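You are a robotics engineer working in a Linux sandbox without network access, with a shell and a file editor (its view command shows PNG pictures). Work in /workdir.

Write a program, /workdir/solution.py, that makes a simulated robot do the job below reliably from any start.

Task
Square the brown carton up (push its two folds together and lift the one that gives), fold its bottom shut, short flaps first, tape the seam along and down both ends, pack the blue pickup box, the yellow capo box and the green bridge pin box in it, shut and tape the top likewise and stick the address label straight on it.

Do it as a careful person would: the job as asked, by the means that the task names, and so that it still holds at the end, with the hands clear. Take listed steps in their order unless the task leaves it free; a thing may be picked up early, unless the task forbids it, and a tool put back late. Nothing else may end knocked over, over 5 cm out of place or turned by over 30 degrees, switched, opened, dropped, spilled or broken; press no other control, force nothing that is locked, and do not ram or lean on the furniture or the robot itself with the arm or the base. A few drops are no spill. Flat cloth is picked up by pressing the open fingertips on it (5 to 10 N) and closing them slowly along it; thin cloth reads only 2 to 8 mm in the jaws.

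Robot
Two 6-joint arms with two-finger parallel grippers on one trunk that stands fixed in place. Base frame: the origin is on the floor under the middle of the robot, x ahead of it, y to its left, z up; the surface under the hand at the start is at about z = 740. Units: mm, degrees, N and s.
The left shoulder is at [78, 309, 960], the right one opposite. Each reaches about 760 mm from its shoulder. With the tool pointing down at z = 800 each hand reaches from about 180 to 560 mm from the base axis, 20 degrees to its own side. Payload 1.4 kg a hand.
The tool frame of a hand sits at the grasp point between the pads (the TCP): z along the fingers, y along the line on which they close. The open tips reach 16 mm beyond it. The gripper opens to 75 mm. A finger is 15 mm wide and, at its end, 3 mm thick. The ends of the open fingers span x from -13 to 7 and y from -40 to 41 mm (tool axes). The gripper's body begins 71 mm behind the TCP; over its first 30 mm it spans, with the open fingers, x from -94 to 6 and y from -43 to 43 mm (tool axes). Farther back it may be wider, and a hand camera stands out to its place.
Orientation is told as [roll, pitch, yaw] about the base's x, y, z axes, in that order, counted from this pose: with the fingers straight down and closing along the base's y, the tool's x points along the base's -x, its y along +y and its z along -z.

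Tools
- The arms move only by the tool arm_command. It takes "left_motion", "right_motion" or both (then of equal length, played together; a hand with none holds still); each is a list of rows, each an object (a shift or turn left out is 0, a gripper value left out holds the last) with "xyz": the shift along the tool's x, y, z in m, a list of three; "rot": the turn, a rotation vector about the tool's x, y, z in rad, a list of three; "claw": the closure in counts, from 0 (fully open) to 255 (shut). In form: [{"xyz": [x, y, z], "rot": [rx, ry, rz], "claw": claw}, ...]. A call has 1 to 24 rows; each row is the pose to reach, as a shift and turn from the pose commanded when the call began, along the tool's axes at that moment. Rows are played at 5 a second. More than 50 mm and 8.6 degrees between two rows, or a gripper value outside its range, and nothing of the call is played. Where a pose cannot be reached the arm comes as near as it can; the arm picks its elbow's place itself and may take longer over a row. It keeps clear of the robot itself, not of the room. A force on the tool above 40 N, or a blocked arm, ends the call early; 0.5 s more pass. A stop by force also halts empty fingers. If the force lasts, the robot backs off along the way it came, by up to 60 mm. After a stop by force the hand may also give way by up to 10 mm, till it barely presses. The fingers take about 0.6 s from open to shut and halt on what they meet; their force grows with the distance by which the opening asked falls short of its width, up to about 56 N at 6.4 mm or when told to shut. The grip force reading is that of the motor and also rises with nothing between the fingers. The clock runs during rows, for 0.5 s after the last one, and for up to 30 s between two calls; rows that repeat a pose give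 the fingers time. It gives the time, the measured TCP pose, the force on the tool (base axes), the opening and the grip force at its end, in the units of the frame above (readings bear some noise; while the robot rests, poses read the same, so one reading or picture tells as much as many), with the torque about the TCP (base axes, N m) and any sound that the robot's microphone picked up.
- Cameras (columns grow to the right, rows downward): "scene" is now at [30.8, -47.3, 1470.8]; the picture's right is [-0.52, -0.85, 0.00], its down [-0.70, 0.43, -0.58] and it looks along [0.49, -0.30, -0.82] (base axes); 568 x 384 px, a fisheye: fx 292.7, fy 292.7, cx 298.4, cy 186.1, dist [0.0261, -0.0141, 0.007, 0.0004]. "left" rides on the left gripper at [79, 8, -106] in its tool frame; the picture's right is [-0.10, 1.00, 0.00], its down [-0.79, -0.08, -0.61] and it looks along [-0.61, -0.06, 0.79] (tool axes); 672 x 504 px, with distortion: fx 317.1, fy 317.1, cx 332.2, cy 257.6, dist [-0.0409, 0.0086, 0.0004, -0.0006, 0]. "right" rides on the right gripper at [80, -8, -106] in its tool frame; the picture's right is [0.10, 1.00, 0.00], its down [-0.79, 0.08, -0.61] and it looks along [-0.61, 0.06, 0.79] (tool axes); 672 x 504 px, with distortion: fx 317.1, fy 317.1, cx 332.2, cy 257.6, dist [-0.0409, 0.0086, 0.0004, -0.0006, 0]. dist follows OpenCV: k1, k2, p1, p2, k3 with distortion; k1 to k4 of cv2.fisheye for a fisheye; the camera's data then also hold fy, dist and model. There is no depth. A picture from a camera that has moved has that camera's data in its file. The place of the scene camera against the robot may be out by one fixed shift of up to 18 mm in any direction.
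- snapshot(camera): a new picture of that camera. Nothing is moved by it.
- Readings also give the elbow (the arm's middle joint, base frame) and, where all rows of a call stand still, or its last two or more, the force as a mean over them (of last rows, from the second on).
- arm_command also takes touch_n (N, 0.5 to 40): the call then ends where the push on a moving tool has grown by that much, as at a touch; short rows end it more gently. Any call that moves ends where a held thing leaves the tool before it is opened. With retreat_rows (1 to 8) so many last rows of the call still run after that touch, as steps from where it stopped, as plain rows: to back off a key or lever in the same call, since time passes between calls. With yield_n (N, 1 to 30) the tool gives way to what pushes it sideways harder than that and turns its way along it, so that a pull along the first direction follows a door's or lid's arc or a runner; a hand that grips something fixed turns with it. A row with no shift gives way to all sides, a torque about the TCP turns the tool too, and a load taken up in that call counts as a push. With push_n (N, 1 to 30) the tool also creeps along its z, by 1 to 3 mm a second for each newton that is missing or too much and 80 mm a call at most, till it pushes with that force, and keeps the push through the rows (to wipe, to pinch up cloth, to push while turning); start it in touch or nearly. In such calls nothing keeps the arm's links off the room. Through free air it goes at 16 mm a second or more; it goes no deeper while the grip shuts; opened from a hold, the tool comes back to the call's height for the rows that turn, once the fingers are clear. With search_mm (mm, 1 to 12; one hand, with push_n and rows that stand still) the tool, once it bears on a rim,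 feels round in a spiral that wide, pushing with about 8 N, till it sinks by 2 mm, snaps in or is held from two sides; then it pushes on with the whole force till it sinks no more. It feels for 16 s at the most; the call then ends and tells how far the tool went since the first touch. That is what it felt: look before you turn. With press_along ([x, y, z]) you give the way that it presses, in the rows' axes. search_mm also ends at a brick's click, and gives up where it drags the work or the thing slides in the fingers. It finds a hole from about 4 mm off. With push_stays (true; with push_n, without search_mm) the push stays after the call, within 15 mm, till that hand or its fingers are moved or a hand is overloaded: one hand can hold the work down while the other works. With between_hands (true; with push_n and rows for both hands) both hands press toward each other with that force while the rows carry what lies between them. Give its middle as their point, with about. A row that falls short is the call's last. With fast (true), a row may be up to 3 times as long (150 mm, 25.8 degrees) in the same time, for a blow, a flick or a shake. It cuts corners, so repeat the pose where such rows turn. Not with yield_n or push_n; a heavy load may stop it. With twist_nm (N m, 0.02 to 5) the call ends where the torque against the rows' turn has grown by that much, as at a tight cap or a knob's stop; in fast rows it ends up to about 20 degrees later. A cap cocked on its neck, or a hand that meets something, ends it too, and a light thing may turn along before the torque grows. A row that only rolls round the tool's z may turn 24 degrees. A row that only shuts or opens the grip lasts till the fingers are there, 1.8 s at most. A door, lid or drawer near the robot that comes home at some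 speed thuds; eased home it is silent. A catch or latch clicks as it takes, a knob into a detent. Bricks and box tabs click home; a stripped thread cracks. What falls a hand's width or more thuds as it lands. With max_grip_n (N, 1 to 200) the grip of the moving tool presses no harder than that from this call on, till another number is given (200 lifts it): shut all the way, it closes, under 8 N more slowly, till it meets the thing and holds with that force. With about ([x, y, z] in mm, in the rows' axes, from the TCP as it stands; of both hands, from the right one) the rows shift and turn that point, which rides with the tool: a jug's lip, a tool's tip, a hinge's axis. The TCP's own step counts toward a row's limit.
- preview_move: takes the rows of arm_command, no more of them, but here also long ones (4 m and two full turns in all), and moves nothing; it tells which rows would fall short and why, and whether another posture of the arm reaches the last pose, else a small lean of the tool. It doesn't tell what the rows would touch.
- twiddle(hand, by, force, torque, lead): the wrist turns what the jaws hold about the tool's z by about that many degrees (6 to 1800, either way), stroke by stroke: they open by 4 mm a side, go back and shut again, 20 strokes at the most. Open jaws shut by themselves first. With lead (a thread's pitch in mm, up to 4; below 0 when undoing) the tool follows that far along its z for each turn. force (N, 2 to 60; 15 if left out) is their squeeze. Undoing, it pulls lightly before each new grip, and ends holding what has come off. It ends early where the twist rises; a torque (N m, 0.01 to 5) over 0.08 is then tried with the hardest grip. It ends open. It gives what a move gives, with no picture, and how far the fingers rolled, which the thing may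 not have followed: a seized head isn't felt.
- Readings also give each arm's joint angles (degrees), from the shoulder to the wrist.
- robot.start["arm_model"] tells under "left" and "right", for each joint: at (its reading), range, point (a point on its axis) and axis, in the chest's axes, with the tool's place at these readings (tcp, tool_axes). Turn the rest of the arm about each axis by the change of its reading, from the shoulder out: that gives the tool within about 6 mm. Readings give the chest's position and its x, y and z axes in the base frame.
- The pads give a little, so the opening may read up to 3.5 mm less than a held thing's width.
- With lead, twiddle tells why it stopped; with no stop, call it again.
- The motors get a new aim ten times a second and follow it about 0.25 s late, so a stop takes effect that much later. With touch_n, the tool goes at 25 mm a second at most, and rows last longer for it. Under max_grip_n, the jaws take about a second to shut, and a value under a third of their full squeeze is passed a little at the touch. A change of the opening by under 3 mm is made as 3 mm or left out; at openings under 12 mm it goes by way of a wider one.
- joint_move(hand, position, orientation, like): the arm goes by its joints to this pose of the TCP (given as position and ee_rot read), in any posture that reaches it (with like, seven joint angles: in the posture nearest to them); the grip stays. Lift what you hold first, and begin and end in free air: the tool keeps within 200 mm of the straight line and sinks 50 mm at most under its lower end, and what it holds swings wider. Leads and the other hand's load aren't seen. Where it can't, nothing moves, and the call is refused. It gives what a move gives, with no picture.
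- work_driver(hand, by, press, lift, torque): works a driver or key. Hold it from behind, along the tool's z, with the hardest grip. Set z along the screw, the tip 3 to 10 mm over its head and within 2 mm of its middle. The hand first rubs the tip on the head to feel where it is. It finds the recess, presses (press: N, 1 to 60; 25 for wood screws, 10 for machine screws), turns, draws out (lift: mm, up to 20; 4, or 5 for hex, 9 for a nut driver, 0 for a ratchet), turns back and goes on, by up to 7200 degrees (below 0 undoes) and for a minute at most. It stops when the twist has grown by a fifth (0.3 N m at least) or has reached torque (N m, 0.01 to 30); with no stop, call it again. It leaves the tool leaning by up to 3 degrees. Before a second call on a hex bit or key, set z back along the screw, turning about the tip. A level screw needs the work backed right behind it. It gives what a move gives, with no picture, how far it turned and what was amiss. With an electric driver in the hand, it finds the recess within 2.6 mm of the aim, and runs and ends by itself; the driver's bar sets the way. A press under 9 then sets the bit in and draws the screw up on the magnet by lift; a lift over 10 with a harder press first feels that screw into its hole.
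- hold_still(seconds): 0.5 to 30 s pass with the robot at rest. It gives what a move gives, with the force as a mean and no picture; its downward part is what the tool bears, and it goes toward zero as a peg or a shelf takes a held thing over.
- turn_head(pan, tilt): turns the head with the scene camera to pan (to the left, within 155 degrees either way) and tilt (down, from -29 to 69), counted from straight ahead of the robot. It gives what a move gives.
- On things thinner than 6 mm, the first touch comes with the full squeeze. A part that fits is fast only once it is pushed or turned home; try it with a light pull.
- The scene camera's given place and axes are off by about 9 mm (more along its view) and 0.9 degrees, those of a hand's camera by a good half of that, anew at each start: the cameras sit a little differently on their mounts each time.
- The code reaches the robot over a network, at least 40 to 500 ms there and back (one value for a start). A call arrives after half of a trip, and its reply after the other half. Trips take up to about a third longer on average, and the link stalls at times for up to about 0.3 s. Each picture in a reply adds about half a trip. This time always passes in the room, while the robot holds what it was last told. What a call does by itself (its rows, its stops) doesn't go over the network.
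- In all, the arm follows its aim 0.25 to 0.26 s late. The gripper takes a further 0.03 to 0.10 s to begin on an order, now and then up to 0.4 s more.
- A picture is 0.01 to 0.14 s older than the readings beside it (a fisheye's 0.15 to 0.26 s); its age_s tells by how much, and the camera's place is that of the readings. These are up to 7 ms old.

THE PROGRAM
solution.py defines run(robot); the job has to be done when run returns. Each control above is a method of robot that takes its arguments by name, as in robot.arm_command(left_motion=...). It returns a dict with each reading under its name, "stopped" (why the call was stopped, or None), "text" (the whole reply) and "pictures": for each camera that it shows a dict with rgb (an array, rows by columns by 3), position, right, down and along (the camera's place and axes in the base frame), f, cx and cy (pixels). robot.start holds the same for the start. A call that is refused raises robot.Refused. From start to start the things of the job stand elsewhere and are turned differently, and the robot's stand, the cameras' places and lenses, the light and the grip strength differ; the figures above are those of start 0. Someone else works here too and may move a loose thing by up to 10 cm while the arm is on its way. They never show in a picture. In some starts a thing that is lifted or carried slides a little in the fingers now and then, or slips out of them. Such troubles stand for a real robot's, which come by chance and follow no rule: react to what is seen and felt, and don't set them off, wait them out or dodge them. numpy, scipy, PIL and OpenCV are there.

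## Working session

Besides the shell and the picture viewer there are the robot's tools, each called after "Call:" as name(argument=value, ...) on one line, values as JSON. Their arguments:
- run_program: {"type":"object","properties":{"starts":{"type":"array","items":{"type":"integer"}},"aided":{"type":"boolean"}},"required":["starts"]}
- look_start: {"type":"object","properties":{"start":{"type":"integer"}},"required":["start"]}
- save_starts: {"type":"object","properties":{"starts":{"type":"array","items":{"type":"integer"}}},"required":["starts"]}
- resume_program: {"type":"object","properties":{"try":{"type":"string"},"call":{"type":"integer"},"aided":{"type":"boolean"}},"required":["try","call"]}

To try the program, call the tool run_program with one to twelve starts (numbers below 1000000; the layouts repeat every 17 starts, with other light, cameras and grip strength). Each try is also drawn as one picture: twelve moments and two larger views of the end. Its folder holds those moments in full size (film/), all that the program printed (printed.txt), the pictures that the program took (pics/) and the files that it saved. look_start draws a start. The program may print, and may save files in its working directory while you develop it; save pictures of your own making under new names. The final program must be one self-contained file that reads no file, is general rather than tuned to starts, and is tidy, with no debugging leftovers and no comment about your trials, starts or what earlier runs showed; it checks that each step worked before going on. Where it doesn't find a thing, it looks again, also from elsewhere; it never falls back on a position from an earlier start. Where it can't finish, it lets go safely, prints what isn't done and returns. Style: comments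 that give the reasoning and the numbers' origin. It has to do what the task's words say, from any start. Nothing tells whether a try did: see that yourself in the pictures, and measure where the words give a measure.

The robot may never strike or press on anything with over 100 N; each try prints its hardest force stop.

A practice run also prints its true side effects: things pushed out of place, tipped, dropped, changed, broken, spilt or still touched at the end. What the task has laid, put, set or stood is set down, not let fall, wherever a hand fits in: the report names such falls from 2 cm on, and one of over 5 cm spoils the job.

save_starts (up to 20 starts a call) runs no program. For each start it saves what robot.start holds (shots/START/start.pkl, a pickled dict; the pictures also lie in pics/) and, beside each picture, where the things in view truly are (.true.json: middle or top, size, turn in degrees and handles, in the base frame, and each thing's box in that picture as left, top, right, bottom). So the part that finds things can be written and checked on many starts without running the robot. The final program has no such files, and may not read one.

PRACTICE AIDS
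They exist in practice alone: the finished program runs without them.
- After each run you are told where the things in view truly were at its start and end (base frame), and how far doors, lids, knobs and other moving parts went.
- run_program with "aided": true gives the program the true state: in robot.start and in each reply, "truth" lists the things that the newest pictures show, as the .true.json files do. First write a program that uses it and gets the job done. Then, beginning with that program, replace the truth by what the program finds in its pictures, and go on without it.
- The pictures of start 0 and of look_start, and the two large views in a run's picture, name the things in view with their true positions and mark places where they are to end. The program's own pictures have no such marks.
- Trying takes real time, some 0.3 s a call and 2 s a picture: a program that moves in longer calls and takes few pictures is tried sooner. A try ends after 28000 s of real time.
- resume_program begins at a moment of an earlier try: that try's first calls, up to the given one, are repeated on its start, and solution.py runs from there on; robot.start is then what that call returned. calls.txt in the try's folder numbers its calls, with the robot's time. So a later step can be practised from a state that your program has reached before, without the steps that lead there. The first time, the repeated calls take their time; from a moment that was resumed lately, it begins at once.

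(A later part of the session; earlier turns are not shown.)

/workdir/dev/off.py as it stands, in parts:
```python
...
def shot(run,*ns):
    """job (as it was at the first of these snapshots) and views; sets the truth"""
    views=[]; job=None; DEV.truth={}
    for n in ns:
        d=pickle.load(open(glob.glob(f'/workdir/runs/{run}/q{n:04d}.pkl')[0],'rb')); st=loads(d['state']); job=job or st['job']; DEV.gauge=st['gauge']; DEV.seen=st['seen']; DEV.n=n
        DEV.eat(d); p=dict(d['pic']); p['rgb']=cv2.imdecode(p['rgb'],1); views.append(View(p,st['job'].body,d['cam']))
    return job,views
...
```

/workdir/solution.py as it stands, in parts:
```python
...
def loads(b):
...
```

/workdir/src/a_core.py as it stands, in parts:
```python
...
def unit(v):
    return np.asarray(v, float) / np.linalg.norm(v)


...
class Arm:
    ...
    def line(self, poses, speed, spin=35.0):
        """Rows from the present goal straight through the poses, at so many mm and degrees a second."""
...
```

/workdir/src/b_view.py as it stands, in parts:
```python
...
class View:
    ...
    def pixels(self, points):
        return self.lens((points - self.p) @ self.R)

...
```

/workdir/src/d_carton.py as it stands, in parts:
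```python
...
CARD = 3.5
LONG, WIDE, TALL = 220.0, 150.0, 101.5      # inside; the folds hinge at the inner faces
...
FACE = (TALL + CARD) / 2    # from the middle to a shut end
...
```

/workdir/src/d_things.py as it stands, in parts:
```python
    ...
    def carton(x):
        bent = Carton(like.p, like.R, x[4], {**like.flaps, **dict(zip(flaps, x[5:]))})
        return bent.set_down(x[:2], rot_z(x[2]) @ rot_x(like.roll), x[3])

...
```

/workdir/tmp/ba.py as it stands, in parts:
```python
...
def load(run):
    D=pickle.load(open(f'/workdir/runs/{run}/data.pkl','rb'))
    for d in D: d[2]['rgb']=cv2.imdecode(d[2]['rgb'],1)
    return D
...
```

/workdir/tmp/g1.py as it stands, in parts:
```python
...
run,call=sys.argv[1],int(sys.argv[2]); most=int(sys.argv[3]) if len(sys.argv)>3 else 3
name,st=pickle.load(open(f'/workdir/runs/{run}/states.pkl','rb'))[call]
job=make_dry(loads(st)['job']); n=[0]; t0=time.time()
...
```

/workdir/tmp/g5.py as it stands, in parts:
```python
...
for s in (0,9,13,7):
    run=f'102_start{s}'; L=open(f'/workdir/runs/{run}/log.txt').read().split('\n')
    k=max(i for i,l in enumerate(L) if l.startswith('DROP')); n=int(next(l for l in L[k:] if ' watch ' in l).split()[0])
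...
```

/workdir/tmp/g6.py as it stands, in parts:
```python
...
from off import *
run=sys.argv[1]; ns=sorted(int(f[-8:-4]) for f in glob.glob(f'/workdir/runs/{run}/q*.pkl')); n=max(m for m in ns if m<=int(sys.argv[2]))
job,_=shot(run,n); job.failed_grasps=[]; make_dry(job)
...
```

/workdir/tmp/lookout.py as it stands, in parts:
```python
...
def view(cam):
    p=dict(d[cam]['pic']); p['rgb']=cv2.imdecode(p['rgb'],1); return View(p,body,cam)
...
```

```bash
cd /workdir && cat src/g_tape.py | sed -n '150,371p'
```

```text
        take = grasp(self.gun, 0, *how)
        body.move({arm: take}, speed=50)
        self.seize(arm, "gun", 16, 38 if how[3] else 27, max_grip_n=14 if how[3] and not carried else 200)      # rolled jaws tip it up
        if carried:
            square = grasp(self.gun, 0, *how[:3], 0)
            self.hold_gun(Pose((self.gun.p - square.p) @ square.R, square.R.T @ self.gun.R))
            body.move({arm: [take, take.shifted(70 * Z)]}, speed=60)
            self.gun = end
            self.put_gun_down()
        else:
            body.move({arm: [grasp(gun, 0, *how).pushing(2 * Z) for gun in way(end)[1:]] + [grasp(end, 0, *how)]}, speed=50, spin=20)
            body.grip({arm: 50}, max_grip_n=200)
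            body.move({arm: grasp(end, 60, *how)}, speed=80)
            self.gun = end
        self.failed_grasps = []

    def hold_gun(self, held):
        self.held, arm = held, self.right
        arm.load, arm.weight, arm.weight_at = gun_balls(held), GUN_WEIGHT, held.p + held.R @ GUN_MIDDLE

    def recheck_hold(self):
        self.hold_gun(find_gun_in_hand(self.body.look("right"), self.right.pose, self.held) or self.held)

    def take_gun(self):
        body, arm = self.body, self.right
        self.approach(lambda: {arm: self.at_handle(self.gun, 70)}, {arm: 60}, self.recheck_gun)
        body.move({arm: self.at_handle(self.gun)}, speed=50)
        body.settle(arm, within=2)
        self.seize(arm, "gun", 16, 27, max_grip_n=200)
        self.hold_gun(gun_in_tool(SLANT))
        DEV.in_hand(self, 'taken')  #dev
        body.move({arm: [self.at_handle(self.gun, up) for up in (0, 80)]}, speed=60)

    def ways_up(self, last):
        """Ways to stand the gun up, the most careful one first.

        It is turned round level before its handle rises, and kept low and over the station: should it
        slip, it then falls on its plate, and on nothing else.
        """
        arm, held, ways = self.right, self.held, []
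        start, end = (Pose(pose.p + pose.R @ held.p, pose.R @ held.R) for pose in (arm.goal, last))
        yaw, heading = yaw_of(start.R), 180 + wrap(atan2d(end.R[1, 2], end.R[0, 2]) - 180)
        yaw, rise = heading - (heading - yaw + 60) % 360 + 60, turn_of(rot_z(-heading) @ end.R)
        for late, *bulge in itertools.product((0.55, 0.35, 0.1), (0, -45, -90, -135), (60, 30, 0, -40), (0, 45, 100)):
            stops, harm = [], 1.5 * (0.55 - late) + bulge[2] / 150
            for t in np.arange(1, 8) / 8:
                level, up = rot_z(yaw + t * (heading - yaw)), max(0, t - late) / (1 - late)
                R = level @ turn(up * rise)
                roller = (1 - t) * (start.p + start.R @ GUN_MIDDLE) + t * (end.p + end.R @ GUN_MIDDLE) - R @ GUN_MIDDLE
                roller = np.r_[roller[:2], (1 - up) * start.p[2] + up * end.p[2]] + np.sqrt(4 * t * (1 - t)) * np.array(bulge)
                stops.append(wielding(held, roller, R))
                harm += (max(0, self.border - STATION - (roller + level @ [-295, 32, 0])[1]) / 300 +
                         max(0, self.front + 60 - (roller + level @ GUN_MIDDLE)[0]) / 100)
            if min(map(arm.room, stops)) > 4:
                ways.append((harm, stops))
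        DEV.note('ways up', len(ways), np.round(sorted(w[0] for w in ways)[:1], 2))  #dev
        return [stops for _, stops in sorted(ways, key=lambda way: way[0])]

    def put_gun_down(self):
        body, arm = self.body, self.right
        self.recheck_hold()
        self.travel({arm: wielding(self.held, self.gun.p + 70 * Z, self.gun.R)}, exact=False)
        self.recheck_hold()
        grasp = wielding(self.held, self.gun.p, self.gun.R)
        body.move({arm: grasp.shifted(40 * Z)}, speed=60)
        body.settle(arm, within=2)
        DEV.in_hand(self, 'back')  #dev
        body.move({arm: [grasp.shifted(8 * Z)]}, speed=50)
        body.move({arm: [grasp, grasp.pushing(-arm.weight * Z, grasp.p + grasp.R @ arm.weight_at)]}, speed=15)
        arm.load, arm.weight, self.held = None, 0.0, None
        body.move({arm: grasp})
        body.grip({arm: 55})
        body.move({arm: grasp.shifted(70 * Z)}, speed=80)

    def taping(self, carton, things):
        """The ease of the hardest part of a strip, and how the left hand steadies the carton for its last leg."""
        held, carton = gun_in_tool(SLANT), shut(carton)
        gun, hand, free = Shape(self.right, 22, gun_balls(held)), Shape(self.left, 0), Obstacles(things)
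        way = [rolling(carton, held, *step) for step in (
            (TOP, LAST_LEAN, 0), (WALL, LAST_LEAN, 6), (FOOT + 5, LAST_LEAN, 5), (FOOT + 5, 33, 5), (FOOT + 5, 44, 0, 8),
            (-FOOT, -5, 0, 50), (-FOOT, -5, 6), (-TOP, 0, 7), (TOP, 35, 7))]
        way = [pose.pushing(GUN_WEIGHT * Z, pose.p + pose.R @ (held.p + held.R @ GUN_MIDDLE)) for pose in way]
        own = ease(gun, [(pose, free) for pose in way], -1)
        if own <= -1:
            return own, None
        behind = Obstacles(things + carton.blocks(), (gun, *way[:3]))
        found, how = easiest([(abs(how[0] - 50) / 300 + how[1] / 200 + how[2] / 100 + abs(how[3] + 30) / 300 + abs(how[4]) / 600, hand,
                               [(fingertips(carton, *how[:2], above, force, *how[2:]), behind) for above, force in ((0, 13), (30, 0))], how)
                              for how in itertools.product((50, 85), (45, 58, 66), (46, 54, 62, 75), (-40, -55, -70), (0, -45, -90))])
        return min(own, found), how

    def spot_for_tape(self, carton, without=()):
        def hardship(there):
            key = (*np.round(there.middle / [1, 1, 30]), round(yaw_of(there.R)))
            if key not in self.eases:
                self.eases[key] = self.taping(there, [self.leaflet])[0]
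            return 1.5 * max(0, 0.8 - self.eases[key])
        return self.spot(carton, *FOR_TAPE, hardship, without)

    def hold_shut(self):
        """Presses both long flaps down with the left hand, a fingertip on each; the jaws close as they sink.

        The leaning hand would slide back along the seam; a seventh of the force, pushed along it, stops that.
        """
        body, arm = self.body, self.left

        def straddle(above, force, lean):
            return fingertips(self.carton, 60, 0, above, force, lean, 0, 0).pushing(-force / 7 * self.carton.way)

        shape, free = self.shape(arm, 40), self.around(shut(self.carton))
        beside = self.around(shut(self.carton), other=(self.shape(self.right), rolling(self.carton, self.held, -10, 0, 7)))
        lean = best_of([(lean / 100, shape, [(straddle(70, 0, lean), free), (straddle(0, 14, lean), beside)], lean)
                        for lean in (34, 38, 42, 46, 52, 60)], "hold the flaps shut", -1.5)
        self.approach(lambda: {arm: straddle(75, 0, lean)}, {arm: OPEN})
        for above, force, width in ((42, 0, OPEN), (25, 5, 62), (13, 8, 44), (3, 12, 28), (0, 14, 18)):
            body.move({arm: straddle(above, force, lean)}, speed=30, widths={arm: width})
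        DEV.watched(self, 'shut', arm)  #dev
        if abs(arm.pose.p[2] - arm.goal.p[2]) > 18:
            raise Trouble("the long flaps don't go down together")
        self.expected, self.carton = self.carton, shut(self.carton)

    def lay_strip(self, brace):
        """Lays one strip: up the right end, along the seam and down the left end.

        The tape sticks under 4 N or more. On an edge that push would throw the soft arm off its way,
        so the roller goes round the edges just clear of them. Tells for each part if the tape was heard to come off the roll.
        """
        body, left, right = self.body, self.left, self.right
        aside, marks = Pose([330, 380, 1080], rpy(0, -30, 10)), [len(body.heard)]

        def gun(*step):
            return rolling(self.carton, self.held, *step)

        def roll(*steps, speed=30):
            """Goes through (s, lean, force, gap) steps; the left hand bears a third of the push against an end."""
            paths = {right: right.line([gun(*step) for step in steps], speed)}
            against = [hold.pushing(-row.force * [1, 1, 0] / 3) for row in paths[right]]
            if hold.force.any() and any(np.linalg.norm(pose.force - left.goal.force) > 0.9 for pose in against):
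                paths[left] = against
            body.play(paths)
            DEV.rolled(self, steps[-1])  #dev

        def beyond(s):
            """How far the roller is from where it should be."""
            return right.pose.p + right.pose.R @ self.held.p - on_seam(self.carton, s)[0]

        def feel(s, lean):
            """Rests the roller on a face, too lightly to stick, and so learns where that face is."""
            self.recheck_hold()
            body.settle(right)
            for _ in range(5):
                roll((s, lean, 0), (s, lean, 2), speed=15)
                press = on_seam(self.carton, s)[1]
                farther = beyond(s) @ press
                self.carton = self.carton.moved(self.carton.middle + farther * press, self.carton.R)
                if abs(farther) < 3:
                    return
            raise Trouble("the roller does not find the carton")

        def round_edge(first, last):
            """Goes from one (s, lean, gap) to the other."""
            roll((*first[:2], 0, 0), *[(s, lean, 0, gap) for s, lean, gap in np.linspace(first, last, 5)])

        def let_go():
            body.move({left: [Pose(left.pose.p, left.goal.R), Pose(left.pose.p + 45 * unit(Z - left.goal.R[:, 2]), left.goal.R)]}, speed=60)

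        self.travel({right: gun(-FOOT, -5, 0, 50)}, exact=False, preferred=self.ways_up(gun(-FOOT, -5, 0, 50)))
        self.recheck_hold()
        DEV.in_hand(self, 'upright')  #dev
        self.hold_shut()
        hold = left.goal
        body.move({right: gun(-FOOT, -5, 0, 10)}, speed=60)
        feel(-FOOT, -5)
        roll((-FOOT, -5, 6), (-WALL, -5, 6))
        round_edge((-WALL, -5, 6), (-TOP, 0, 12))     # at this end the flaps may gape a little
        marks.append(len(body.heard))
        feel(-TOP, 0)
        roll((-TOP, 0, 7), (-10, 0, 7))
        # Half of the strip holds the flaps. The left hand makes room, and comes back behind the gun.
        let_go()
        self.travel({left: aside}, {left: 0}, exact=False)
        hold = left.goal
        self.recheck_hold()
        roll((TOP, 35, 7))
        marks.append(len(body.heard))
        roll((TOP, 35, 2), (TOP, LAST_LEAN, 0, 5))
        feel(TOP, LAST_LEAN)
        self.travel({left: fingertips(self.carton, *brace[:2], 30, 0, *brace[2:])})
        body.move({left: [fingertips(self.carton, *brace[:2], 0, force, *brace[2:]) for force in (0, 14)]}, speed=25)
        hold = left.goal
        round_edge((TOP, LAST_LEAN, 6), (WALL + 3, LAST_LEAN, 6))
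        for _ in range(3):
            if beyond(WALL + 3)[2] > 4.5:       # it rests on the edge: the carton has crept along with it
                self.carton = self.carton.moved(self.carton.middle + 6 * self.carton.way, self.carton.R)
                roll((WALL - 6, LAST_LEAN, 0, 6), (WALL + 3, LAST_LEAN, 0, 6))
        feel(WALL + 3, LAST_LEAN)
        roll((WALL + 3, LAST_LEAN, 5), (FOOT + 5, LAST_LEAN, 5))
        roll((FOOT + 5, 33, 5))
        roll((FOOT + 5, 44, 0), (FOOT + 5, 44, 0, 8))
        let_go()
        self.travel({left: aside}, exact=False)
        body.move({right: gun(FOOT, 30, 0, 35).shifted(90 * Z)}, speed=80)
        self.expected = None
        return ["rip" in body.heard[first:last] for first, last in zip(marks, [*marks[1:], None])]

    def tape(self):
        found, brace = self.taping(self.carton, self.things(["gun"]))
        DEV.note('choose brace', round(found, 2), brace)  #dev
        if found < -1:
            raise Unreachable("no way to tape the carton")
        self.take_gun()
        heard = self.lay_strip(brace)
        self.put_gun_down()
        views, carton = self.watch(), self.carton
        end = carton.middle - LONG / 2 * carton.way
        views += self.look_from(self.right, [end - far * carton.way + [back, 0, up] for far, back, up in
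                                             ((230, -40, 150), (200, -100, 160), (180, -160, 170), (160, -200, 200))], end)
        shares = [sound if share is None else share for share, sound in zip(tape_shown(views, shut(carton), self.things()), heard)]
        DEV.note('tape', np.round(shares, 2).tolist(), heard, collections.Counter(self.body.heard))  #dev
        if min(shares) > 0.7 and min(carton.flaps[side, carton.upper_end] for side in ("front", "back")) > 58:     # a loose one is at 45
            self.taped.add(carton.upper_end)
            self.carton = shut(carton)
```

```bash
cd /workdir && grep -a "snap\|^== .*tape\|roll \[" runs/105_start57/log.txt | cut -c1-170 | sed 's/  */ /g'
```

```text
== 258 tape the bottom #1 (435 s)
 301 roll [-182 -5 2] err [-3 -1 0] w 21.8 L [-3 1 -3] 0
 302 roll [-182 -5 2] err [0 -1 -1] w 21.8 L [-3 1 -3] 0
 303 roll [-144 -5 6] err [3 -3 -4] w 21.8 L [-3 0 -3] 2
 304 roll [-104 0 0 12] err [-1 1 3] w 21.8 L [-2 1 -3] 2
 310 roll [-104 0 2] err [0 0 0] w 21.8 L [-2 1 -3] 2
 311 roll [-10 0 7] err [-9 -1 -1] w 21.8 L [-2 1 -3] 5
 316 roll [104 35 7] err [-6 -3 -1] w 21.8 L [-1 1 -3] 12
 317 roll [104 46 0 5] err [3 1 -1] w 21.8 L [-1 1 -3] 12
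 324 roll [104 46 2] err [1 2 1] w 21.8 L [-2 1 -3] 12
 330 roll [147 46 0 6] err [-1 0 0] w 21.8 L [-1 3 -6] 12
 332 roll [147 46 2] err [0 1 2] w 21.8 L [-1 3 -6] 12
 333 roll [187 46 5] err [-8 -1 3] w 21.8 L [0 3 -6] 14
334 TEXT ['heard: snap']
 334 roll [187 33 5] err [-6 2 4] w 21.8 L [0 3 -6] 15
 335 roll [187 44 0 8] err [1 -1 -4] w 21.8 L [0 3 -6] 15
tape [1.0, 1.0, 1.0] [True, True, True] Counter({'rip': 14, 'snap': 1})
== 750 tape the top #1 (1114 s)
 789 roll [-182 -5 2] err [-2 -1 -1] w 21.8 L [-3 -2 -3] 15
790 TEXT ['heard: rip, snap, rip, rip']
 790 roll [-144 -5 6] err [3 -1 -2] w 21.8 L [-4 -3 -3] 19
 791 roll [-104 0 0 12] err [-3 1 2] w 21.8 L [-3 -1 -3] 19
 798 roll [-104 0 2] err [-1 0 0] w 21.8 L [-3 -1 -3] 20
 799 roll [-10 0 7] err [-9 -1 0] w 21.8 L [-3 -2 -3] 22
 804 roll [104 35 7] err [-4 -2 0] w 21.8 L [-2 -1 -3] 29
 805 roll [104 46 0 5] err [4 3 -1] w 21.8 L [-2 -1 -3] 29
 812 roll [104 46 2] err [0 0 1] w 21.8 L [-2 -1 -3] 29
 817 roll [147 46 0 6] err [-2 -1 1] w 21.8 L [-1 3 -6] 29
 821 roll [147 46 2] err [1 0 1] w 21.8 L [-1 2 -6] 29
 822 roll [187 46 5] err [-1 1 3] w 21.8 L [-1 3 -7] 31
823 TEXT ['heard: snap, rip, snap, rip, snap, rip, snap, rip']
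 823 roll [187 33 5] err [0 3 5] w 21.8 L [-1 3 -7] 39
 824 roll [187 44 0 8] err [0 -1 -2] w 21.8 L [-1 2 -6] 39
tape [1.0, 1.0, 1.0] [True, True, True] Counter({'rip': 33, 'snap': 6})
```

```bash
cd /workdir && sed -n '1,75p' src/g_tape.py; cat src/d_gun.py | head -40; for r in runs/10[456]_start*; do echo -n "$(basename $r): "; grep -a "snap'\]\|snap,\|^== .* tape\|roll \[" $r/log.txt | grep -av "^tape" | awk '/^==/{printf "| %s ", $5} /TEXT/{t=$0; gsub(/.*heard: /,"",t); gsub(/rip/,"r",t); gsub(/snap/,"S",t); gsub(/[^rS]/,"",t); pend=t; next} /roll/{ if(pend!=""){s=$0; sub(/.*roll /,"",s); sub(/ err.*/,"",s); printf "%s:%s ", s, pend; pend=""} }'; echo; done
```

```text
# ------------------------------------------------------------------ taping

# Places on a strip, in mm from the middle of the seam: just short of the carton's edge, just round it, and the end.
TOP = LONG / 2 + CARD - 10
WALL = TOP + 10 + np.pi / 2 * ROLLER + 12
FOOT = WALL - 12 + LEG
LAST_LEAN = 46      # of the gun on its way down; below 41 degrees the blade bears on the wall, and cuts


def shut(carton):
    return carton.bent({(side, carton.upper_end): 90 for side in Carton.SIDES})


def fingertips(carton, s, w, above, force, lean, heading, roll):
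    """The left hand's pose with its fingertips on the shut face, s mm along the seam and w mm behind it."""
    way = carton.way
    toward, tip = -rot_z(heading) @ way, carton.middle + s * way + w * np.cross(way, Z) + (FACE + above) * Z
    return touching(tip, -Z, leaning(toward, lean, -toward) @ rot_z(roll)).pushing(-force * Z, tip)


def shifted_gun(gun, by, degrees):
    """The gun, shifted, and turned about its middle, as it lies flat there."""
    R = rot_z(yaw_of(gun.R) + degrees)
    return Pose((gun.p + by + (gun.R - R) @ GUN_MIDDLE) * [1, 1, 0] + (TABLE + 28) * Z, R)


def propped(gun):
    return gun.R[2, 2] < cosd(5)


def gun_offset(gun, goal):
    return (goal.p - gun.p + (goal.R - gun.R) @ GUN_MIDDLE) * [1, 1, 0], wrap(yaw_of(goal.R) - yaw_of(gun.R))


def gun_apart(gun, goal):
    """How far the gun is from the goal, in mm; a degree counts as two."""
    shift, degrees = gun_offset(gun, goal)
    return max(np.linalg.norm(shift), 2 * abs(degrees))


def tape_shown(views, carton, others):
    """Which share of its right leg, of the seam and of its left leg shows tape; None for a part that is hidden.

    The tape has the hue of the bare card beside it, but twice its saturation; at 70 degrees from
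    straight on, 1.25 times, and beyond that its sheen hides it.
    """
    shares = []
    for first, last in ((-WALL - 20, -WALL + 7), (-TOP, TOP + 1), (WALL - 6, WALL + 21)):
        roller, press = np.array([on_seam(carton, s) for s in np.arange(first, last, 5)]).transpose(1, 0, 2)
        spots = (roller + (ROLLER - 1) * press)[:, None] + np.array([-12, 0, 12, -50, 50])[:, None] * np.cross(carton.way, Z)
        shown, taped = np.zeros((2, len(spots)), bool)
        for view in views:
            seen, saturation = view.sees(spots, carton.blocks() + others), sample(view.colours[1].astype(np.float32), view.pixels(spots))
            if seen[:, 3:].sum() > 3:
                taped |= seen[:, :3].all(1) & (saturation[:, :3].mean(1) > 1.14 * np.median(saturation[:, 3:][seen[:, 3:]]))
                shown |= taped | seen[:, :3].all(1) & (unit(spots.mean((0, 1)) - view.p) @ press[0] > cosd(68))
        shares.append(taped[shown].mean() if shown.sum() > 2 else None)
        DEV.note('      tape', shown.sum(), taped.sum())  #dev
    return shares


class Taper(Folder):
    """The steps with the tape gun."""

    def recheck_gun(self, views):
        gun = find_gun(views, self.carton.blocks(), self.gun)
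        if not gun or np.linalg.norm(gun_offset(self.gun, gun)[0]) > 20:
            raise Trouble("the gun is not where it was")
        self.gun = gun
        DEV.watched(self, 'gun')  #dev

    def at_handle(self, gun, up=0.0):
        """The right hand's pose for taking the gun, with the camera toward its head: only so can the wrist stand it up."""


# ---------------------------------------------------------------- the tape gun
# Its axes: the origin in the middle of the roller, x from the handle toward the head, y toward the
# blade, z along the roller to the open side, which is up where it lies.

ROLLER = 12.0
ROLL, ROLL_RADIUS = np.array([-102.5, 60.3, 0]), 52.5
HANDLE = np.array([-182.0, 32, -5])
SLANT = 10.0
GUN_WEIGHT, GUN_MIDDLE = 4.2, np.array([-120.0, 45, 0])
GUN_BALLS = np.array([[*ROLL[:2] + 28 * np.array([cosd(a), sind(a)]), 0, 28] for a in range(0, 360, 45)] +
                     [[-x, 32, 0, 15] for x in (160, 190, 250, 285)] + [[-45, 22, z, 14] for z in (-16, 14)] +
                     [[0, 0, z, 9] for z in (-18, 16)])


def gun_in_tool(slant):
    """The gun's pose in the frame of the tool that holds it, the camera toward its head."""
    R = (rot_z(180) @ rpy(0, slant, 0)).T
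    return Pose(-R @ HANDLE, R)


def wielding(held, roller, R):
    """The tool's pose for a pose of the gun."""
    tool = R @ held.R.T
    return Pose(roller - tool @ held.p, tool)


def gun_axes(way, lean):
    """The gun upright on its way, the blade behind, the handle leaning ahead."""
    x, y = -sind(lean) * way - cosd(lean) * Z, -cosd(lean) * way + sind(lean) * Z
    return np.column_stack([x, y, np.cross(x, y)])


def on_seam(carton, s):
    """The roller's middle, and the way that it presses, s mm along the tape from the middle of the seam."""
    way = carton.way
    flat, arc = LONG / 2 + CARD, np.pi / 2 * ROLLER
    bend = np.sign(s) * np.clip(90 * (abs(s) - flat) / arc, 0, 90)
    out = cosd(bend) * Z + sind(bend) * way
104_start35: | bottom [187 33 5]:S | top [187 33 5]:S 
104_start36: | bottom [187 33 5]:S | top [-144 -5 6]:rSrr [187 46 5]:rrSr [187 33 5]:S 
104_start38: | bottom [187 33 5]:S | top [-144 -5 6]:rSrr [187 33 5]:S 
104_start41: | bottom [187 33 5]:S 
104_start43: | bottom [187 33 5]:S | top [187 46 5]:rrSr [187 33 5]:S 
104_start44: | bottom | bottom [187 33 5]:S | top [-144 -5 6]:rSr [187 33 5]:S 
104_start46: | bottom [187 33 5]:S | top [187 33 5]:S 
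104_start47: | bottom [187 33 5]:S 
105_start51: | bottom [187 33 5]:S | top [187 46 5]:rrSr [187 33 5]:S 
105_start54: | bottom [187 33 5]:S | top [187 46 5]:rrSr [187 33 5]:SrS 
105_start56: | bottom [187 33 5]:S | top [187 33 5]:SrSrS 
105_start57: | bottom [187 33 5]:S | top [-144 -5 6]:rSrr [187 33 5]:SrSrSrSr 
105_start58: | bottom [187 33 5]:S | top [-144 -5 6]:rSrr [187 33 5]:S 
105_start60: | bottom [187 33 5]:S 
105_start61: | bottom [187 33 5]:S | top [-144 -5 6]:rSrr [187 33 5]:SrS 
105_start64: | bottom [187 33 5]:rS | top [187 33 5]:S 
106_start48: | bottom [187 33 5]:S | top [-144 -5 6]:rSrr [187 33 5]:S 
106_start49: | bottom [187 33 5]:S | top [187 46 5]:rrSr [187 33 5]:S 
106_start50: | bottom [187 33 5]:S | top [187 33 5]:S 
106_start52: | bottom [187 33 5]:S | top [187 33 5]:S 
106_start53: | bottom [187 33 5]:S | top [-144 -5 6]:rSrr [187 46 5]:rrSr [187 33 5]:SrS 
106_start59: | bottom [187 33 5]:S | top [187 33 5]:S 
106_start62: | bottom [187 33 5]:S | top [187 33 5]:SrSrSrSr 
106_start77: | bottom [187 33 5]:S | top [187 33 5]:SrS 
```

```bash
cd /workdir && sed -n '40,57p' src/d_gun.py; grep -n "^LONG\|^LEG\|LEG =\|^FACE\|FLAP, " src/*.py; for r in 105_start57 106_start50; do n=$(grep -a "^== .*stick the label" runs/$r/log.txt | head -1 | awk '{print $2}'); echo $r $n; ls runs/$r | grep '^v' | awk -v n=$n '{k=substr($0,2,4)+0; if(k>n-22 && k<=n) printf "%s ", $0}'; echo; done; ls runs/105_start57/pics | tail -5
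```

```text
    out = cosd(bend) * Z + sind(bend) * way
    return carton.middle + np.clip(s, -flat, flat) * way + (FACE - max(0, abs(s) - flat - arc)) * Z + ROLLER * out, -out


def rolling(carton, held, s, lean, force, gap=0.0):
    """The right hand's pose with the roller s mm along the tape."""
    roller, press = on_seam(carton, s)
    return wielding(held, roller - gap * press, gun_axes(carton.way, lean)).pushing(force * press, roller)


def gun_balls(held):
    return np.column_stack([held.p + GUN_BALLS[:, :3] @ held.R.T, GUN_BALLS[:, 3]])


def gun_blocks(gun):
    """Blocks round the handle, the roll and the head of the lying gun."""
    return [Block(gun.p + gun.R @ [x, y, 1], gun.R @ rot_z(angle), size) for x, y, angle, size in (
        (-231, 32, 0, [126, 30, 40]), (-111, 65, 0, [88, 88, 58]), (-41, 15, -25, [115, 40, 58]))]
src/d_carton.py:6:LONG, WIDE, TALL = 220.0, 150.0, 101.5      # inside; the folds hinge at the inner faces
src/d_carton.py:8:FACE = (TALL + CARD) / 2    # from the middle to a shut end
src/d_carton.py:10:LEG = 50.0                  # the tape runs so far down the ends, as on the leaflet; the two strips don't quite meet
src/d_carton.py:74:        return Block(hinge + end * FLAP / 2 * R[:, 1], R, [2 * wall.half[0] - 2 * CARD, FLAP, CARD])
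105_start57 855
v0837s.jpg v0838r.jpg v0847s.jpg v0848l.jpg v0849r.jpg v0851r.jpg v0853s.jpg v0854l.jpg v0855r.jpg 
106_start50 786
v0768s.jpg v0769r.jpg v0778s.jpg v0779l.jpg v0780r.jpg v0782r.jpg v0784s.jpg v0785l.jpg v0786r.jpg 
974_scene.png
975_left.json
975_left.png
976_right.json
976_right.png
```

```bash
cd /workdir && export OMP_NUM_THREADS=1 && cat > tmp/walls.py <<'EOF'
# walls.py run... : the end walls, straightened (2.5 px/mm), from the looks after the top was taped
from off import *
import glob,re
def straight(view,carton,sign,px=2.6):
    way=carton.way; across=np.cross(way,Z)
    w,h=np.meshgrid(np.arange(-45,45,1/px)*-sign,np.arange(58,-58,-1/px))
    P=carton.middle+sign*(LONG/2+CARD)*way+w[...,None]*across+h[...,None]*Z
    uv=view.pixels(P).astype(np.float32)
    im=cv2.remap(view.rgb,uv[...,0],uv[...,1],cv2.INTER_CUBIC).astype(float)
    im=np.clip(im*150/np.percentile(im[40:-40,:,0],60),0,255).astype(np.uint8).copy()
    for mm in (0,25,50,75,100): y=int((58-FACE+mm)*px); cv2.line(im,(0,y),(14,y),(0,255,255),1)
    return im
out=[]
for run in sys.argv[1:]:
    log=open(f'/workdir/runs/{run}/log.txt').read()
    n=int(re.search(r'== (\d+) (place the carton to )?stick the label',log).group(1))
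    ks=[int(f[-8:-4]) for f in sorted(glob.glob(f'/workdir/runs/{run}/q*.pkl')) if n-5<=int(f[-8:-4])<=n]
    job,views=shot(run,*ks)[:2]
    st=loads(pickle.load(open(f'/workdir/runs/{run}/states.pkl','rb'))[n][1])['job']
    row=[]
    for sign in (-1,1):
        c=st.carton; mid=c.middle+sign*LONG/2*c.way
        v=max(views,key=lambda v: (unit(v.p-mid)@(sign*c.way))/np.linalg.norm(v.p-mid))
        row.append(straight(v,c,sign))
    im=np.hstack(row); cv2.putText(im,run[4:],(20,20),0,0.6,(255,255,255),2); out.append(im)
while len(out)%3: out.append(out[0]*0)
cv2.imwrite('/workdir/tmp/walls.png',np.vstack([np.hstack(out[i:i+3]) for i in range(0,len(out),3)])[...,::-1])
EOF
grep -n "def shot" -A12 dev/off.py
```

```text
13:def shot(run,*ns):
14-    """job (as it was at the first of these snapshots) and views; sets the truth"""
15-    views=[]; job=None; DEV.truth={}
16-    for n in ns:
17-        d=pickle.load(open(glob.glob(f'/workdir/runs/{run}/q{n:04d}.pkl')[0],'rb')); st=loads(d['state']); job=job or st['job']; DEV.gauge=st['gauge']; DEV.seen=st['seen']; DEV.n=n
18-        DEV.eat(d); p=dict(d['pic']); p['rgb']=cv2.imdecode(p['rgb'],1); views.append(View(p,st['job'].body,d['cam']))
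19-    return job,views
20-class Dry:
21-    """a robot that goes exactly where it is told"""
22-    class Refused(Exception): pass
23-    def __init__(s,reply):
24-        s.start=s.r=dict(reply,stopped=None,text='',pictures={}); s.rows=0
25-        s.pose={h:Pose(reply[h+'_position'],rpy(*reply[h+'_ee_rot'])) for h in('left','right')}
```

```bash
cd /workdir && export OMP_NUM_THREADS=1 OPENBLAS_NUM_THREADS=1 && dev/py tmp/walls.py 105_start57 106_start50 106_start53 106_start62 105_start58 106_start49 106_start59 106_start52 105_start56 2>&1 | tail -5
```

```text
(no output)
```

View /workdir/tmp/walls.png

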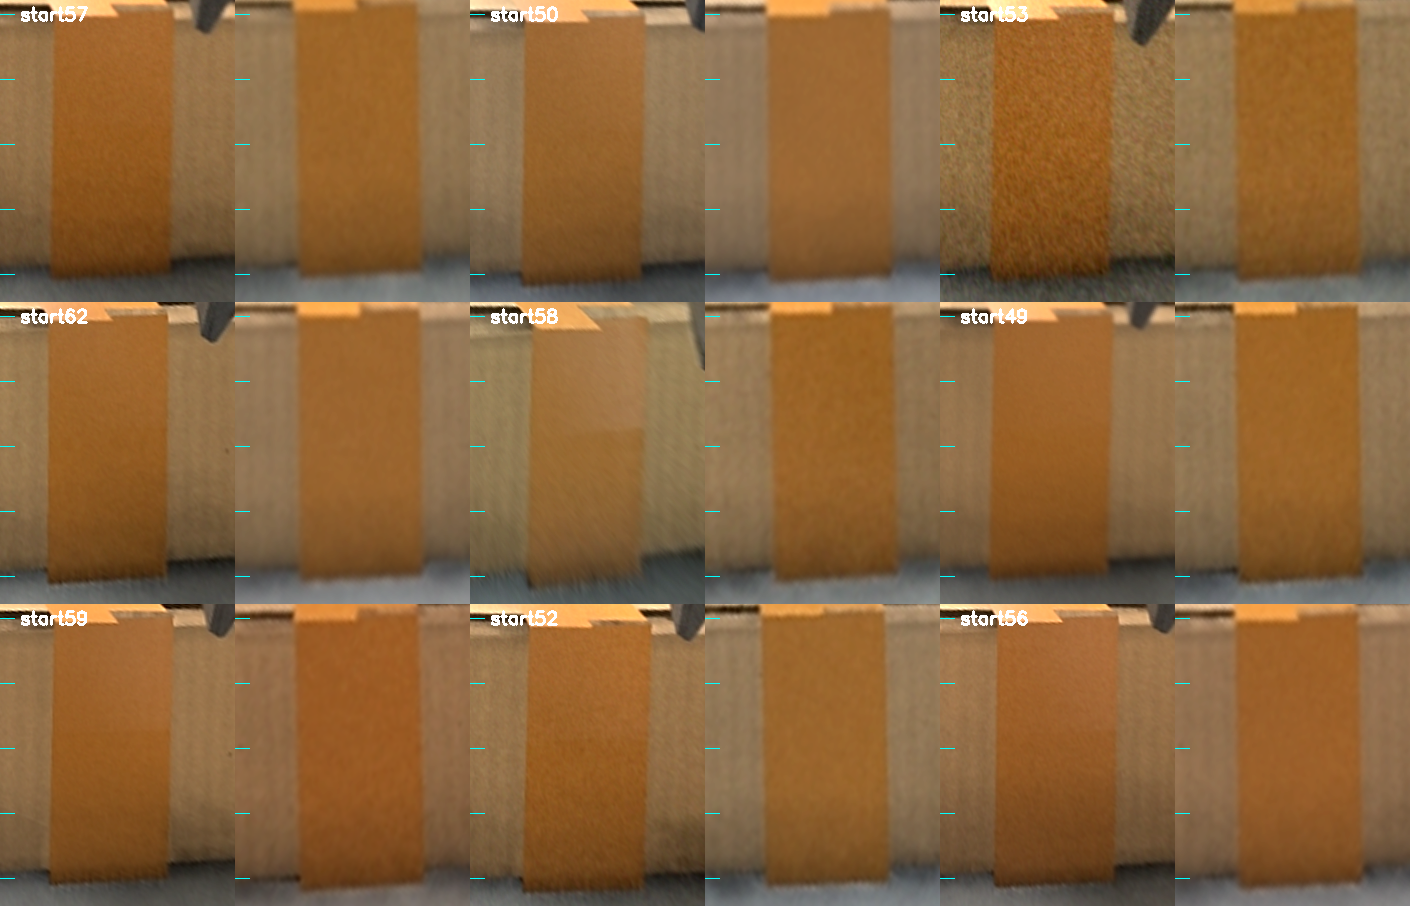

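```bash
cd /workdir; cat src/h_pack.py
```

```text
# ------------------------------------------------------ packing and labelling

# Each box's place: how far behind the seam it is set down, and how high above the table. The hand gets
# into the carton only near its middle, and the short flaps need 6 cm at each end to be bent over. So
# the blue box is then shoved to the near wall, and the green one goes on the yellow one.
BERTHS = {"blue pickup box": (4, 7), "yellow capo box": (16, 7), "green bridge pin box": (16, 35)}


def taking(box, pitch, roll, flip, along=0):
    """The pose at which a hand holds a box across its width, by its upper 13 mm, so far toward the camera's side."""
    return tip_at(box.at(-along * cosd(flip), z=box.half[2] - 13), box.R @ rot_z(flip) @ rpy(roll, pitch, 0))


def span(box, pitch, roll, flip, along=0):
    """The opening at which the jaws meet a box. Turned against it, they do so with their heels, which slope at 43 degrees."""
    heel = min(7.5 + 13 * np.tan(np.radians(np.clip(43 + pitch, 0, 80))), box.half[0])
    return 2 * (box.half[1] + heel * abs(sind(flip))) / abs(cosd(flip))


def over(pose):
    """The place from which a hand comes down to a box: above it, and a little back along its fingers."""
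    return pose.shifted(55 * unit(Z - pose.R[:, 2]))


def box_balls(box, tool):
    """Balls round a box, in the frame of the tool that holds it."""
    inner = np.array(list(itertools.product((-1, 0, 1), (-1, 1), (-1, 1)))) * (box.half - 8)
    return np.column_stack([(box.p + inner @ box.R.T - tool.p) @ tool.R, np.full(len(inner), 10)])


def shows_inside(views, carton, name):
    """Whether a box's colour shows on a patch of the carton's floor as large as half of its smallest side."""
    cells = np.stack(np.mgrid[-105:106:5, -25:-24, -70:71:5], -1).reshape(-1, 3) @ carton.R.T + carton.middle
    area = max(25 * (view.sees(cells, carton.blocks()) * view.paint(name.split()[0], view.pixels(cells))).sum() for view in views)
    DEV.note('inside', name, round(area))  #dev
    return area > np.prod(BOXES[name][1:]) / 2


class Packer(Taper):
    """The steps with the boxes and the label."""

    def taking_ease(self, arm, box, how, around):
        take = taking(box, *how)
        return ease(self.shape(arm, min(span(box, *how) + 14, OPEN)), [(take, around), (over(take), around)], -1)

    def recheck_box(self, name, views):
        box = find_box(views, name, self.carton.blocks() + self.things([name]), self.boxes[name])
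        if not box or np.linalg.norm(box.p - self.boxes[name].p) > 20 or abs(box.half - self.boxes[name].half).any():
            raise Trouble(f"the {name} is not where it was")
        self.boxes[name] = box
        DEV.watched(self, name)  #dev

    def pick(self, arm, name, how):
        width = span(self.boxes[name], *how)
        self.approach(lambda: {arm: over(taking(self.boxes[name], *how))}, {arm: width + 14}, functools.partial(self.recheck_box, name))
        box = self.boxes[name]
        take = taking(box, *how)
        self.body.move({arm: take}, speed=60)
        self.seize(arm, name, 2 * box.half[1] - 6, width + 4, max_grip_n=30)
        del self.boxes[name]
        arm.load, self.carried = box_balls(box, take), (name, box, take)
        self.body.move({arm: over(take)}, speed=80)

    def put(self, arm, pose, up):
        """Sets down the box in a hand that is at pose + up, and goes back there."""
        body, (name, box, take) = self.body, self.carried
        body.move({arm: pose.shifted(up * 14 / up[2])}, speed=70)
        DEV.note('above', arm.pose.p - arm.goal.p)  #dev
        if arm.pose.apart(arm.goal)[0] > 14:
            body.move({arm: pose.shifted(up)}, speed=70)
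            raise Trouble(f"something is in the way of the {name}")
        body.settle(arm, within=2)
        body.move({arm: pose.shifted(-2 * Z)}, speed=25)
        DEV.note('down', arm.pose.p - arm.goal.p)  #dev
        turned, arm.load = pose.R @ take.R.T, None
        self.boxes[name] = Block(pose.p + turned @ (box.p - take.p), rot_z(yaw_of(turned @ box.R)), 2 * box.half)
        body.grip({arm: max(2 * box.half[1], arm.width + 3) + 7}, max_grip_n=200)
        body.move({arm: pose.shifted(up)}, speed=80)

    def draw_box_nearer(self, name):
        shift = self.draw_nearer(name, lambda: self.boxes[name], functools.partial(self.recheck_box, name))
        self.boxes[name].p += shift

    def relay(self, name, zone=()):
        """Moves a box to where the right hand can take it from straight above; or else just out of a zone."""
        box, around = self.boxes[name], self.around(without=[name])
        others = Obstacles([*self.things([name]), *self.carton.blocks(), *zone])

        def spots():
            grid = itertools.product(range(int(max(self.front + 55, 240)), 520, 20), range(-130, int(self.border) - 55, 20), range(0, 180, 30))
            for x, y, yaw in sorted(grid, key=lambda place: np.hypot(place[0] - 330, place[1])):
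                spot = Block([x, y, box.p[2]], rot_z(yaw), 2 * box.half)
                if others.gaps(spot.skin())[1:].min() > 18:
                    handy = max(self.taking_ease(self.right, spot, (8, 0, flip, 12), around) for flip in (0, 180))
                    if handy > 0.6 or zone:
                        yield np.hypot(x - 330, y) / 300 + (1 - handy) / 4, spot

        grasps, options = [], []
        # A hand that is rolled by more than 16 degrees misses the upper edge of the flattest box.
        for arm, pitch, roll, flip, twist in itertools.product(self.body.arms, range(-60, 61, 10), (0, 8, -8, 16, -16), (0, 180), (0, 14, -14, 26, -26)):
            how = (pitch, roll, flip + twist)
            found = self.taking_ease(arm, box, how, around) if span(box, *how) < OPEN - 8 else -1
            if found > -0.5:
                grasps.append((1 - found + abs(pitch) / 100 + abs(roll) / 25 + abs(twist) / 35, arm, how))
        DEV.note('grasps', [(round(g[0], 2), g[1].name, g[2]) for g in sorted(grasps, key=lambda g: g[0])[:2]])  #dev
        if min((grasp[0] for grasp in grasps), default=np.inf) > 1.3:      # none is both square to the box and well in reach
            with contextlib.suppress(Unreachable):
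                return self.draw_box_nearer(name)
        places = list(itertools.islice(spots(), 40))
        for cost, arm, how in sorted(grasps, key=lambda grasp: grasp[0])[:30]:
            shape = self.shape(arm, span(box, *how) + 7)
            for (far, spot), turned in itertools.product(places, (0, 180)):
                put = taking(spot, how[0], 0, how[2] + turned)
                options.append((cost + far, shape, [(put.shifted(up * Z), around) for up in (0, 55)], (arm, how, put)))
        arm, how, put = best_of(options, "move the " + name)
        DEV.note('dry', arm.name, how, put.p)  #dev
        self.pick(arm, name, how)
        self.travel({arm: put.shifted(55 * Z)})
        self.put(arm, put, 55 * Z)

    def contents(self):
        """The boxes in the carton."""
        carton = self.carton
        return {name: Block(carton.middle + carton.R @ box.p, carton.R @ box.R, 2 * box.half) for name, box in self.packed.items()}

    def behind_seam(self, box):
        """How far the middle of a box, and its farthest corner, lie behind the seam."""
        depths = (box.skin() - self.carton.middle) @ np.cross(self.carton.way, Z)
        return depths.mean(), depths.max()

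    def over_carton(self):
        """The right hand's pose for looking into the carton, with the camera toward its right end."""
        return tip_at(self.carton.middle + 150 * Z, leaning(np.cross(self.carton.way, Z), 3, -self.carton.way))

    def look_inside(self, name, near):
        """Finds a box in the carton, and counts it as packed if it is there."""
        self.travel({self.right: self.over_carton()}, {self.right: 0}, exact=False)
        views = self.glance(self.right)
        self.recheck_carton(views, False)
        carton, others = self.carton, [box for other, box in self.contents().items() if other != name]
        box = find_box(views, name, carton.blocks() + others, near, near.p[2] - near.half[2])
        self.packed.pop(name, None)
        if not box or (abs((box.p - carton.middle) @ carton.R) > [LONG / 2, TALL / 2, WIDE / 2]).any():
            box = near if shows_inside(views, carton, name) else None
        if box:
            self.packed[name] = Block((box.p - carton.middle) @ carton.R, carton.R.T @ box.R, 2 * box.half)
            self.boxes.pop(name, None)
        DEV.watched(self, name)  #dev

    def pack(self, name, choosy):
        """Sets a box down in the carton, lengthwise and midway between its ends; or first fetches it.

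        The hand is nearly as long and as wide as the carton. Leaning a little toward the robot, it keeps
        its wrist off the far flap.
        """
        arm, box, (lane, floor) = self.right, self.boxes.get(name), BERTHS[name]
        if not box or (abs((box.p - self.carton.middle) @ self.carton.R) < [LONG / 2, TALL, WIDE / 2]).all():
            # It has slipped from the hand, maybe into the carton.
            self.look_inside(name, box or Block(self.carton.middle - 30 * Z, axes(Z, self.carton.way), BOXES[name]))
            if name not in self.packed:
                raise Trouble(f"the {name} is not to be seen")
            return

        def berth(how, lean, sense, lane):
            """The hand's pose with the box in place, and the way up from there."""
            way, far, tilt = self.carton.way, np.cross(self.carton.way, Z), turn(-lean * self.carton.way)
            edge = self.carton.middle + (lane - box.half[1]) * far + (floor - FACE) * Z
            tilted = Block(edge + tilt @ (box.half[1] * far + box.half[2] * Z), tilt @ axes(Z, sense * way), 2 * box.half)
            return taking(tilted, *how), (TALL + FLAP + 25 - floor) * Z + (1.4 * lean - lane) * far

        shape, around, options = self.shape(arm, 2 * box.half[1] + 7), self.around(without=[name]), []
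        inside = Obstacles([*self.carton.blocks(), *self.contents().values()])
        for pitch, flip, along in itertools.product((8, 0), (0, 180), (0, 3, -3)):
            how = (pitch, 0, flip, 2 * pitch - 4 + along)
            found = self.taking_ease(arm, box, how, around)
            for lean, sense, aside in itertools.product((3, 7, 11), (1, -1), (0, 4)) if found > (0.2 if choosy else -0.5) else ():
                put, up = berth(how, lean, sense, lane + aside)
                options.append((lean / 100 + abs(along) / 50 + aside / 50 + (1 - found) / 2, shape,
                                [(put.shifted(t * up), inside) for t in (0, 1, 0.3, 0.6)], (how, lean, sense, lane + aside)))
        if not options:
            return self.relay(name)
        way = best_of(options, "pack the " + name, -0.25 if choosy else -1.2)
        self.pick(arm, name, way[0])
        self.approach(lambda: {arm: Pose.shifted(*berth(*way))}, None)
        self.put(arm, *berth(*way))
        self.look_inside(name, self.boxes[name])

    def shove(self, name):
        """Pushes a box in the carton against its near wall, and 4 mm on, for the arm's give."""
        body, arm, way = self.body, self.right, self.carton.way
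        self.look_inside(name, self.contents()[name])
        if name not in self.packed:
            return
        box, far = self.contents()[name], np.cross(way, Z)
        middle, back = self.behind_seam(box)
        behind, end = min(back + 17, 52), 2 * box.half[1] - WIDE / 2 + 4

        def tips(w, up):
            lean = np.interp(w, (-10, 47), (3, 15))     # so the hand's body keeps to the middle
            return tip_at(self.carton.middle + w * far + 4 * way + (box.p[2] + box.half[2] + up - self.carton.middle[2]) * Z, leaning(far, lean, -way))

        body.move({arm: [Pose(tips(0.45 * behind, 110).p, tips(0.45 * behind, 0).R), tips(behind, 15), tips(behind, -12)]}, speed=60)
        body.move({arm: [tips((behind + end) / 2, -12).pushing(-0.4 * far), tips(end, -12).pushing(-0.7 * far)]}, speed=40)
        body.settle(arm, within=3)
        body.move({arm: [tips(end + 8, 10), tips(0, 160)]}, speed=80)
        self.look_inside(name, Block(box.p + (box.half[1] - WIDE / 2 + 2 - middle) * far, box.R, 2 * box.half))

    # ---------------------------------------------------------------- the label

    def dab(self, s, up, force, lean, heading, spin):
        """The right hand's pose with its shut fingertips on the seam."""
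        way = self.carton.way
        spot = self.carton.middle + s * way + (FACE + up) * Z
        return touching(spot, -Z, leaning(rot_z(heading) @ way, lean, -way) @ rot_z(spin)).pushing(-force * Z, spot)

    def dabbing(self, places, other=None):
        shape, around = self.shape(self.right, 0), self.around(other=other)
        return best_of([(abs(how[0] - 25) / 100 + abs(how[1]) / 200, shape, [(self.dab(*place, *how), around) for place in places], how)
                        for how in itertools.product((15, 25, 35, 45), range(-90, 31, 30), range(-180, 180, 45))], "press the label on")

    def press(self, places, how):
        """Presses on the seam at each place in turn, and stays on the last; wiping would drag the carton along."""
        body, arm = self.body, self.right
        for k, s in enumerate(places):
            body.move({arm: [self.dab(s, 14, 0, *how) for s in places[max(k - 1, 0):k + 1]]}, speed=60)
            body.move({arm: [self.dab(s, 0, force, *how) for force in (0, 6)]}, speed=20)

    def stick_label(self):
        """Pulls the label off its feeder by the free end, and lays it along the seam, where the right hand presses it on."""
        body, left, right = self.body, self.left, self.right
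        if not self.label:
            raise Trouble("the label is not to be seen")

        def pinch(spot, along, heading, dip, flip):
            """The left hand's pose on a label that runs along this way from the spot."""
            across = unit(np.cross(along, Z))
            R = np.column_stack([across, along, np.cross(across, along)]) @ rot_z(heading)
            return tip_at(spot, axes(cosd(dip) * R[:, 1] - sind(dip) * R[:, 2], flip * R[:, 0]))

        def grasp(depth, up, *how):
            return pinch(self.label.at(y=depth - self.label.half[1], z=up), self.label.R[:, 1], *how)

        def lay(s, up, tilt, *how):
            way = self.carton.way
            return pinch(self.carton.middle + s * way + (FACE + up) * Z, -cosd(tilt) * way - sind(tilt) * Z, *how)

        def recheck(views):
            label = find_label(views, self.carton.blocks(), self.label)
            if not label or np.linalg.norm(label.p - self.label.p) > 20:
                raise Trouble("the label is not where it was")
            self.label = label
            DEV.watched(self, 'label')  #dev

        shape, around, options = self.shape(left, 26), self.around(without=["label"]), []
        for hold in itertools.product((0, 12, -12, 24, -24, 36, -36), (12, 20, 28), (1, -1)):
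            options.append((abs(hold[0]) / 60 + hold[1] / 50, shape, [(grasp(*step, *hold), around) for step in ((14, 0), (-30, 0), (-75, 30))] +
                            [(lay(43, up, tilt, *hold), Obstacles([])) for up, tilt in ((10, 15), (110, -2))], hold))
        hold = best_of(options, "take the label")
        how = self.dabbing(((-120, 70, 0), (-40, 0, 6), (0, 0, 6)), (self.shape(left, 26), lay(43, 12, 15, *hold), lay(43, 110, -2, *hold)))
        self.travel({right: self.dab(-120, 70, 0, *how)}, {right: 0})
        self.approach(lambda: {left: grasp(-30, 0, *hold)}, {left: 26}, recheck)
        body.move({left: grasp(14, 0, *hold)}, speed=40)
        body.settle(left)
        body.grip({left: 0})
        body.move({left: [grasp(depth, up, *hold) for depth, up in ((0, 4), (-30, 12), (-75, 30))]}, speed=30)
        # The label droops by 28 degrees; the hand dips with it as it sinks, so that the free end touches first.
        left.load = np.array([[0, 0, TIP + 50, 30], [0, 0, TIP + 90, 45.0]])
        self.approach(lambda: {left: lay(43, 110, -2, *hold)}, None, lambda views: self.recheck_carton(views, False))
        left.load = None
        DEV.in_hand(self, 'label')  #dev
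        for up, tilt in ((70, 3), (45, 8), (25, 12), (13, 15)):
            body.move({left: lay(43, up, tilt, *hold)}, speed=25)
            body.settle(left)
        body.move({right: self.dab(-40, 40, 0, *how)}, speed=60)
        self.press((-40, -12), how)
        body.grip({left: 12})
        body.move({left: [lay(80, 16, 15, *hold), lay(130, 60, 15, *hold)]}, speed=25)
        body.move({right: [self.dab(-12, up, 0, *how) for up in (0, 60)]}, speed=60)

    def smooth_label(self):
        """Presses the label down along all of its length."""
        middle = (self.stuck.p - self.carton.middle) @ self.carton.way
        how = self.dabbing([(middle + s, up, force) for s in (-50, 50) for up, force in ((0, 6), (50, 0))])
        self.travel({self.right: self.dab(middle - 50, 50, 0, *how)}, {self.right: 0})
        self.press(middle + np.linspace(-50, 50, 6), how)
        self.body.move({self.right: [self.dab(middle + 50, up, 0, *how) for up in (0, 50)]}, speed=60)
        self.smoothed = True
```

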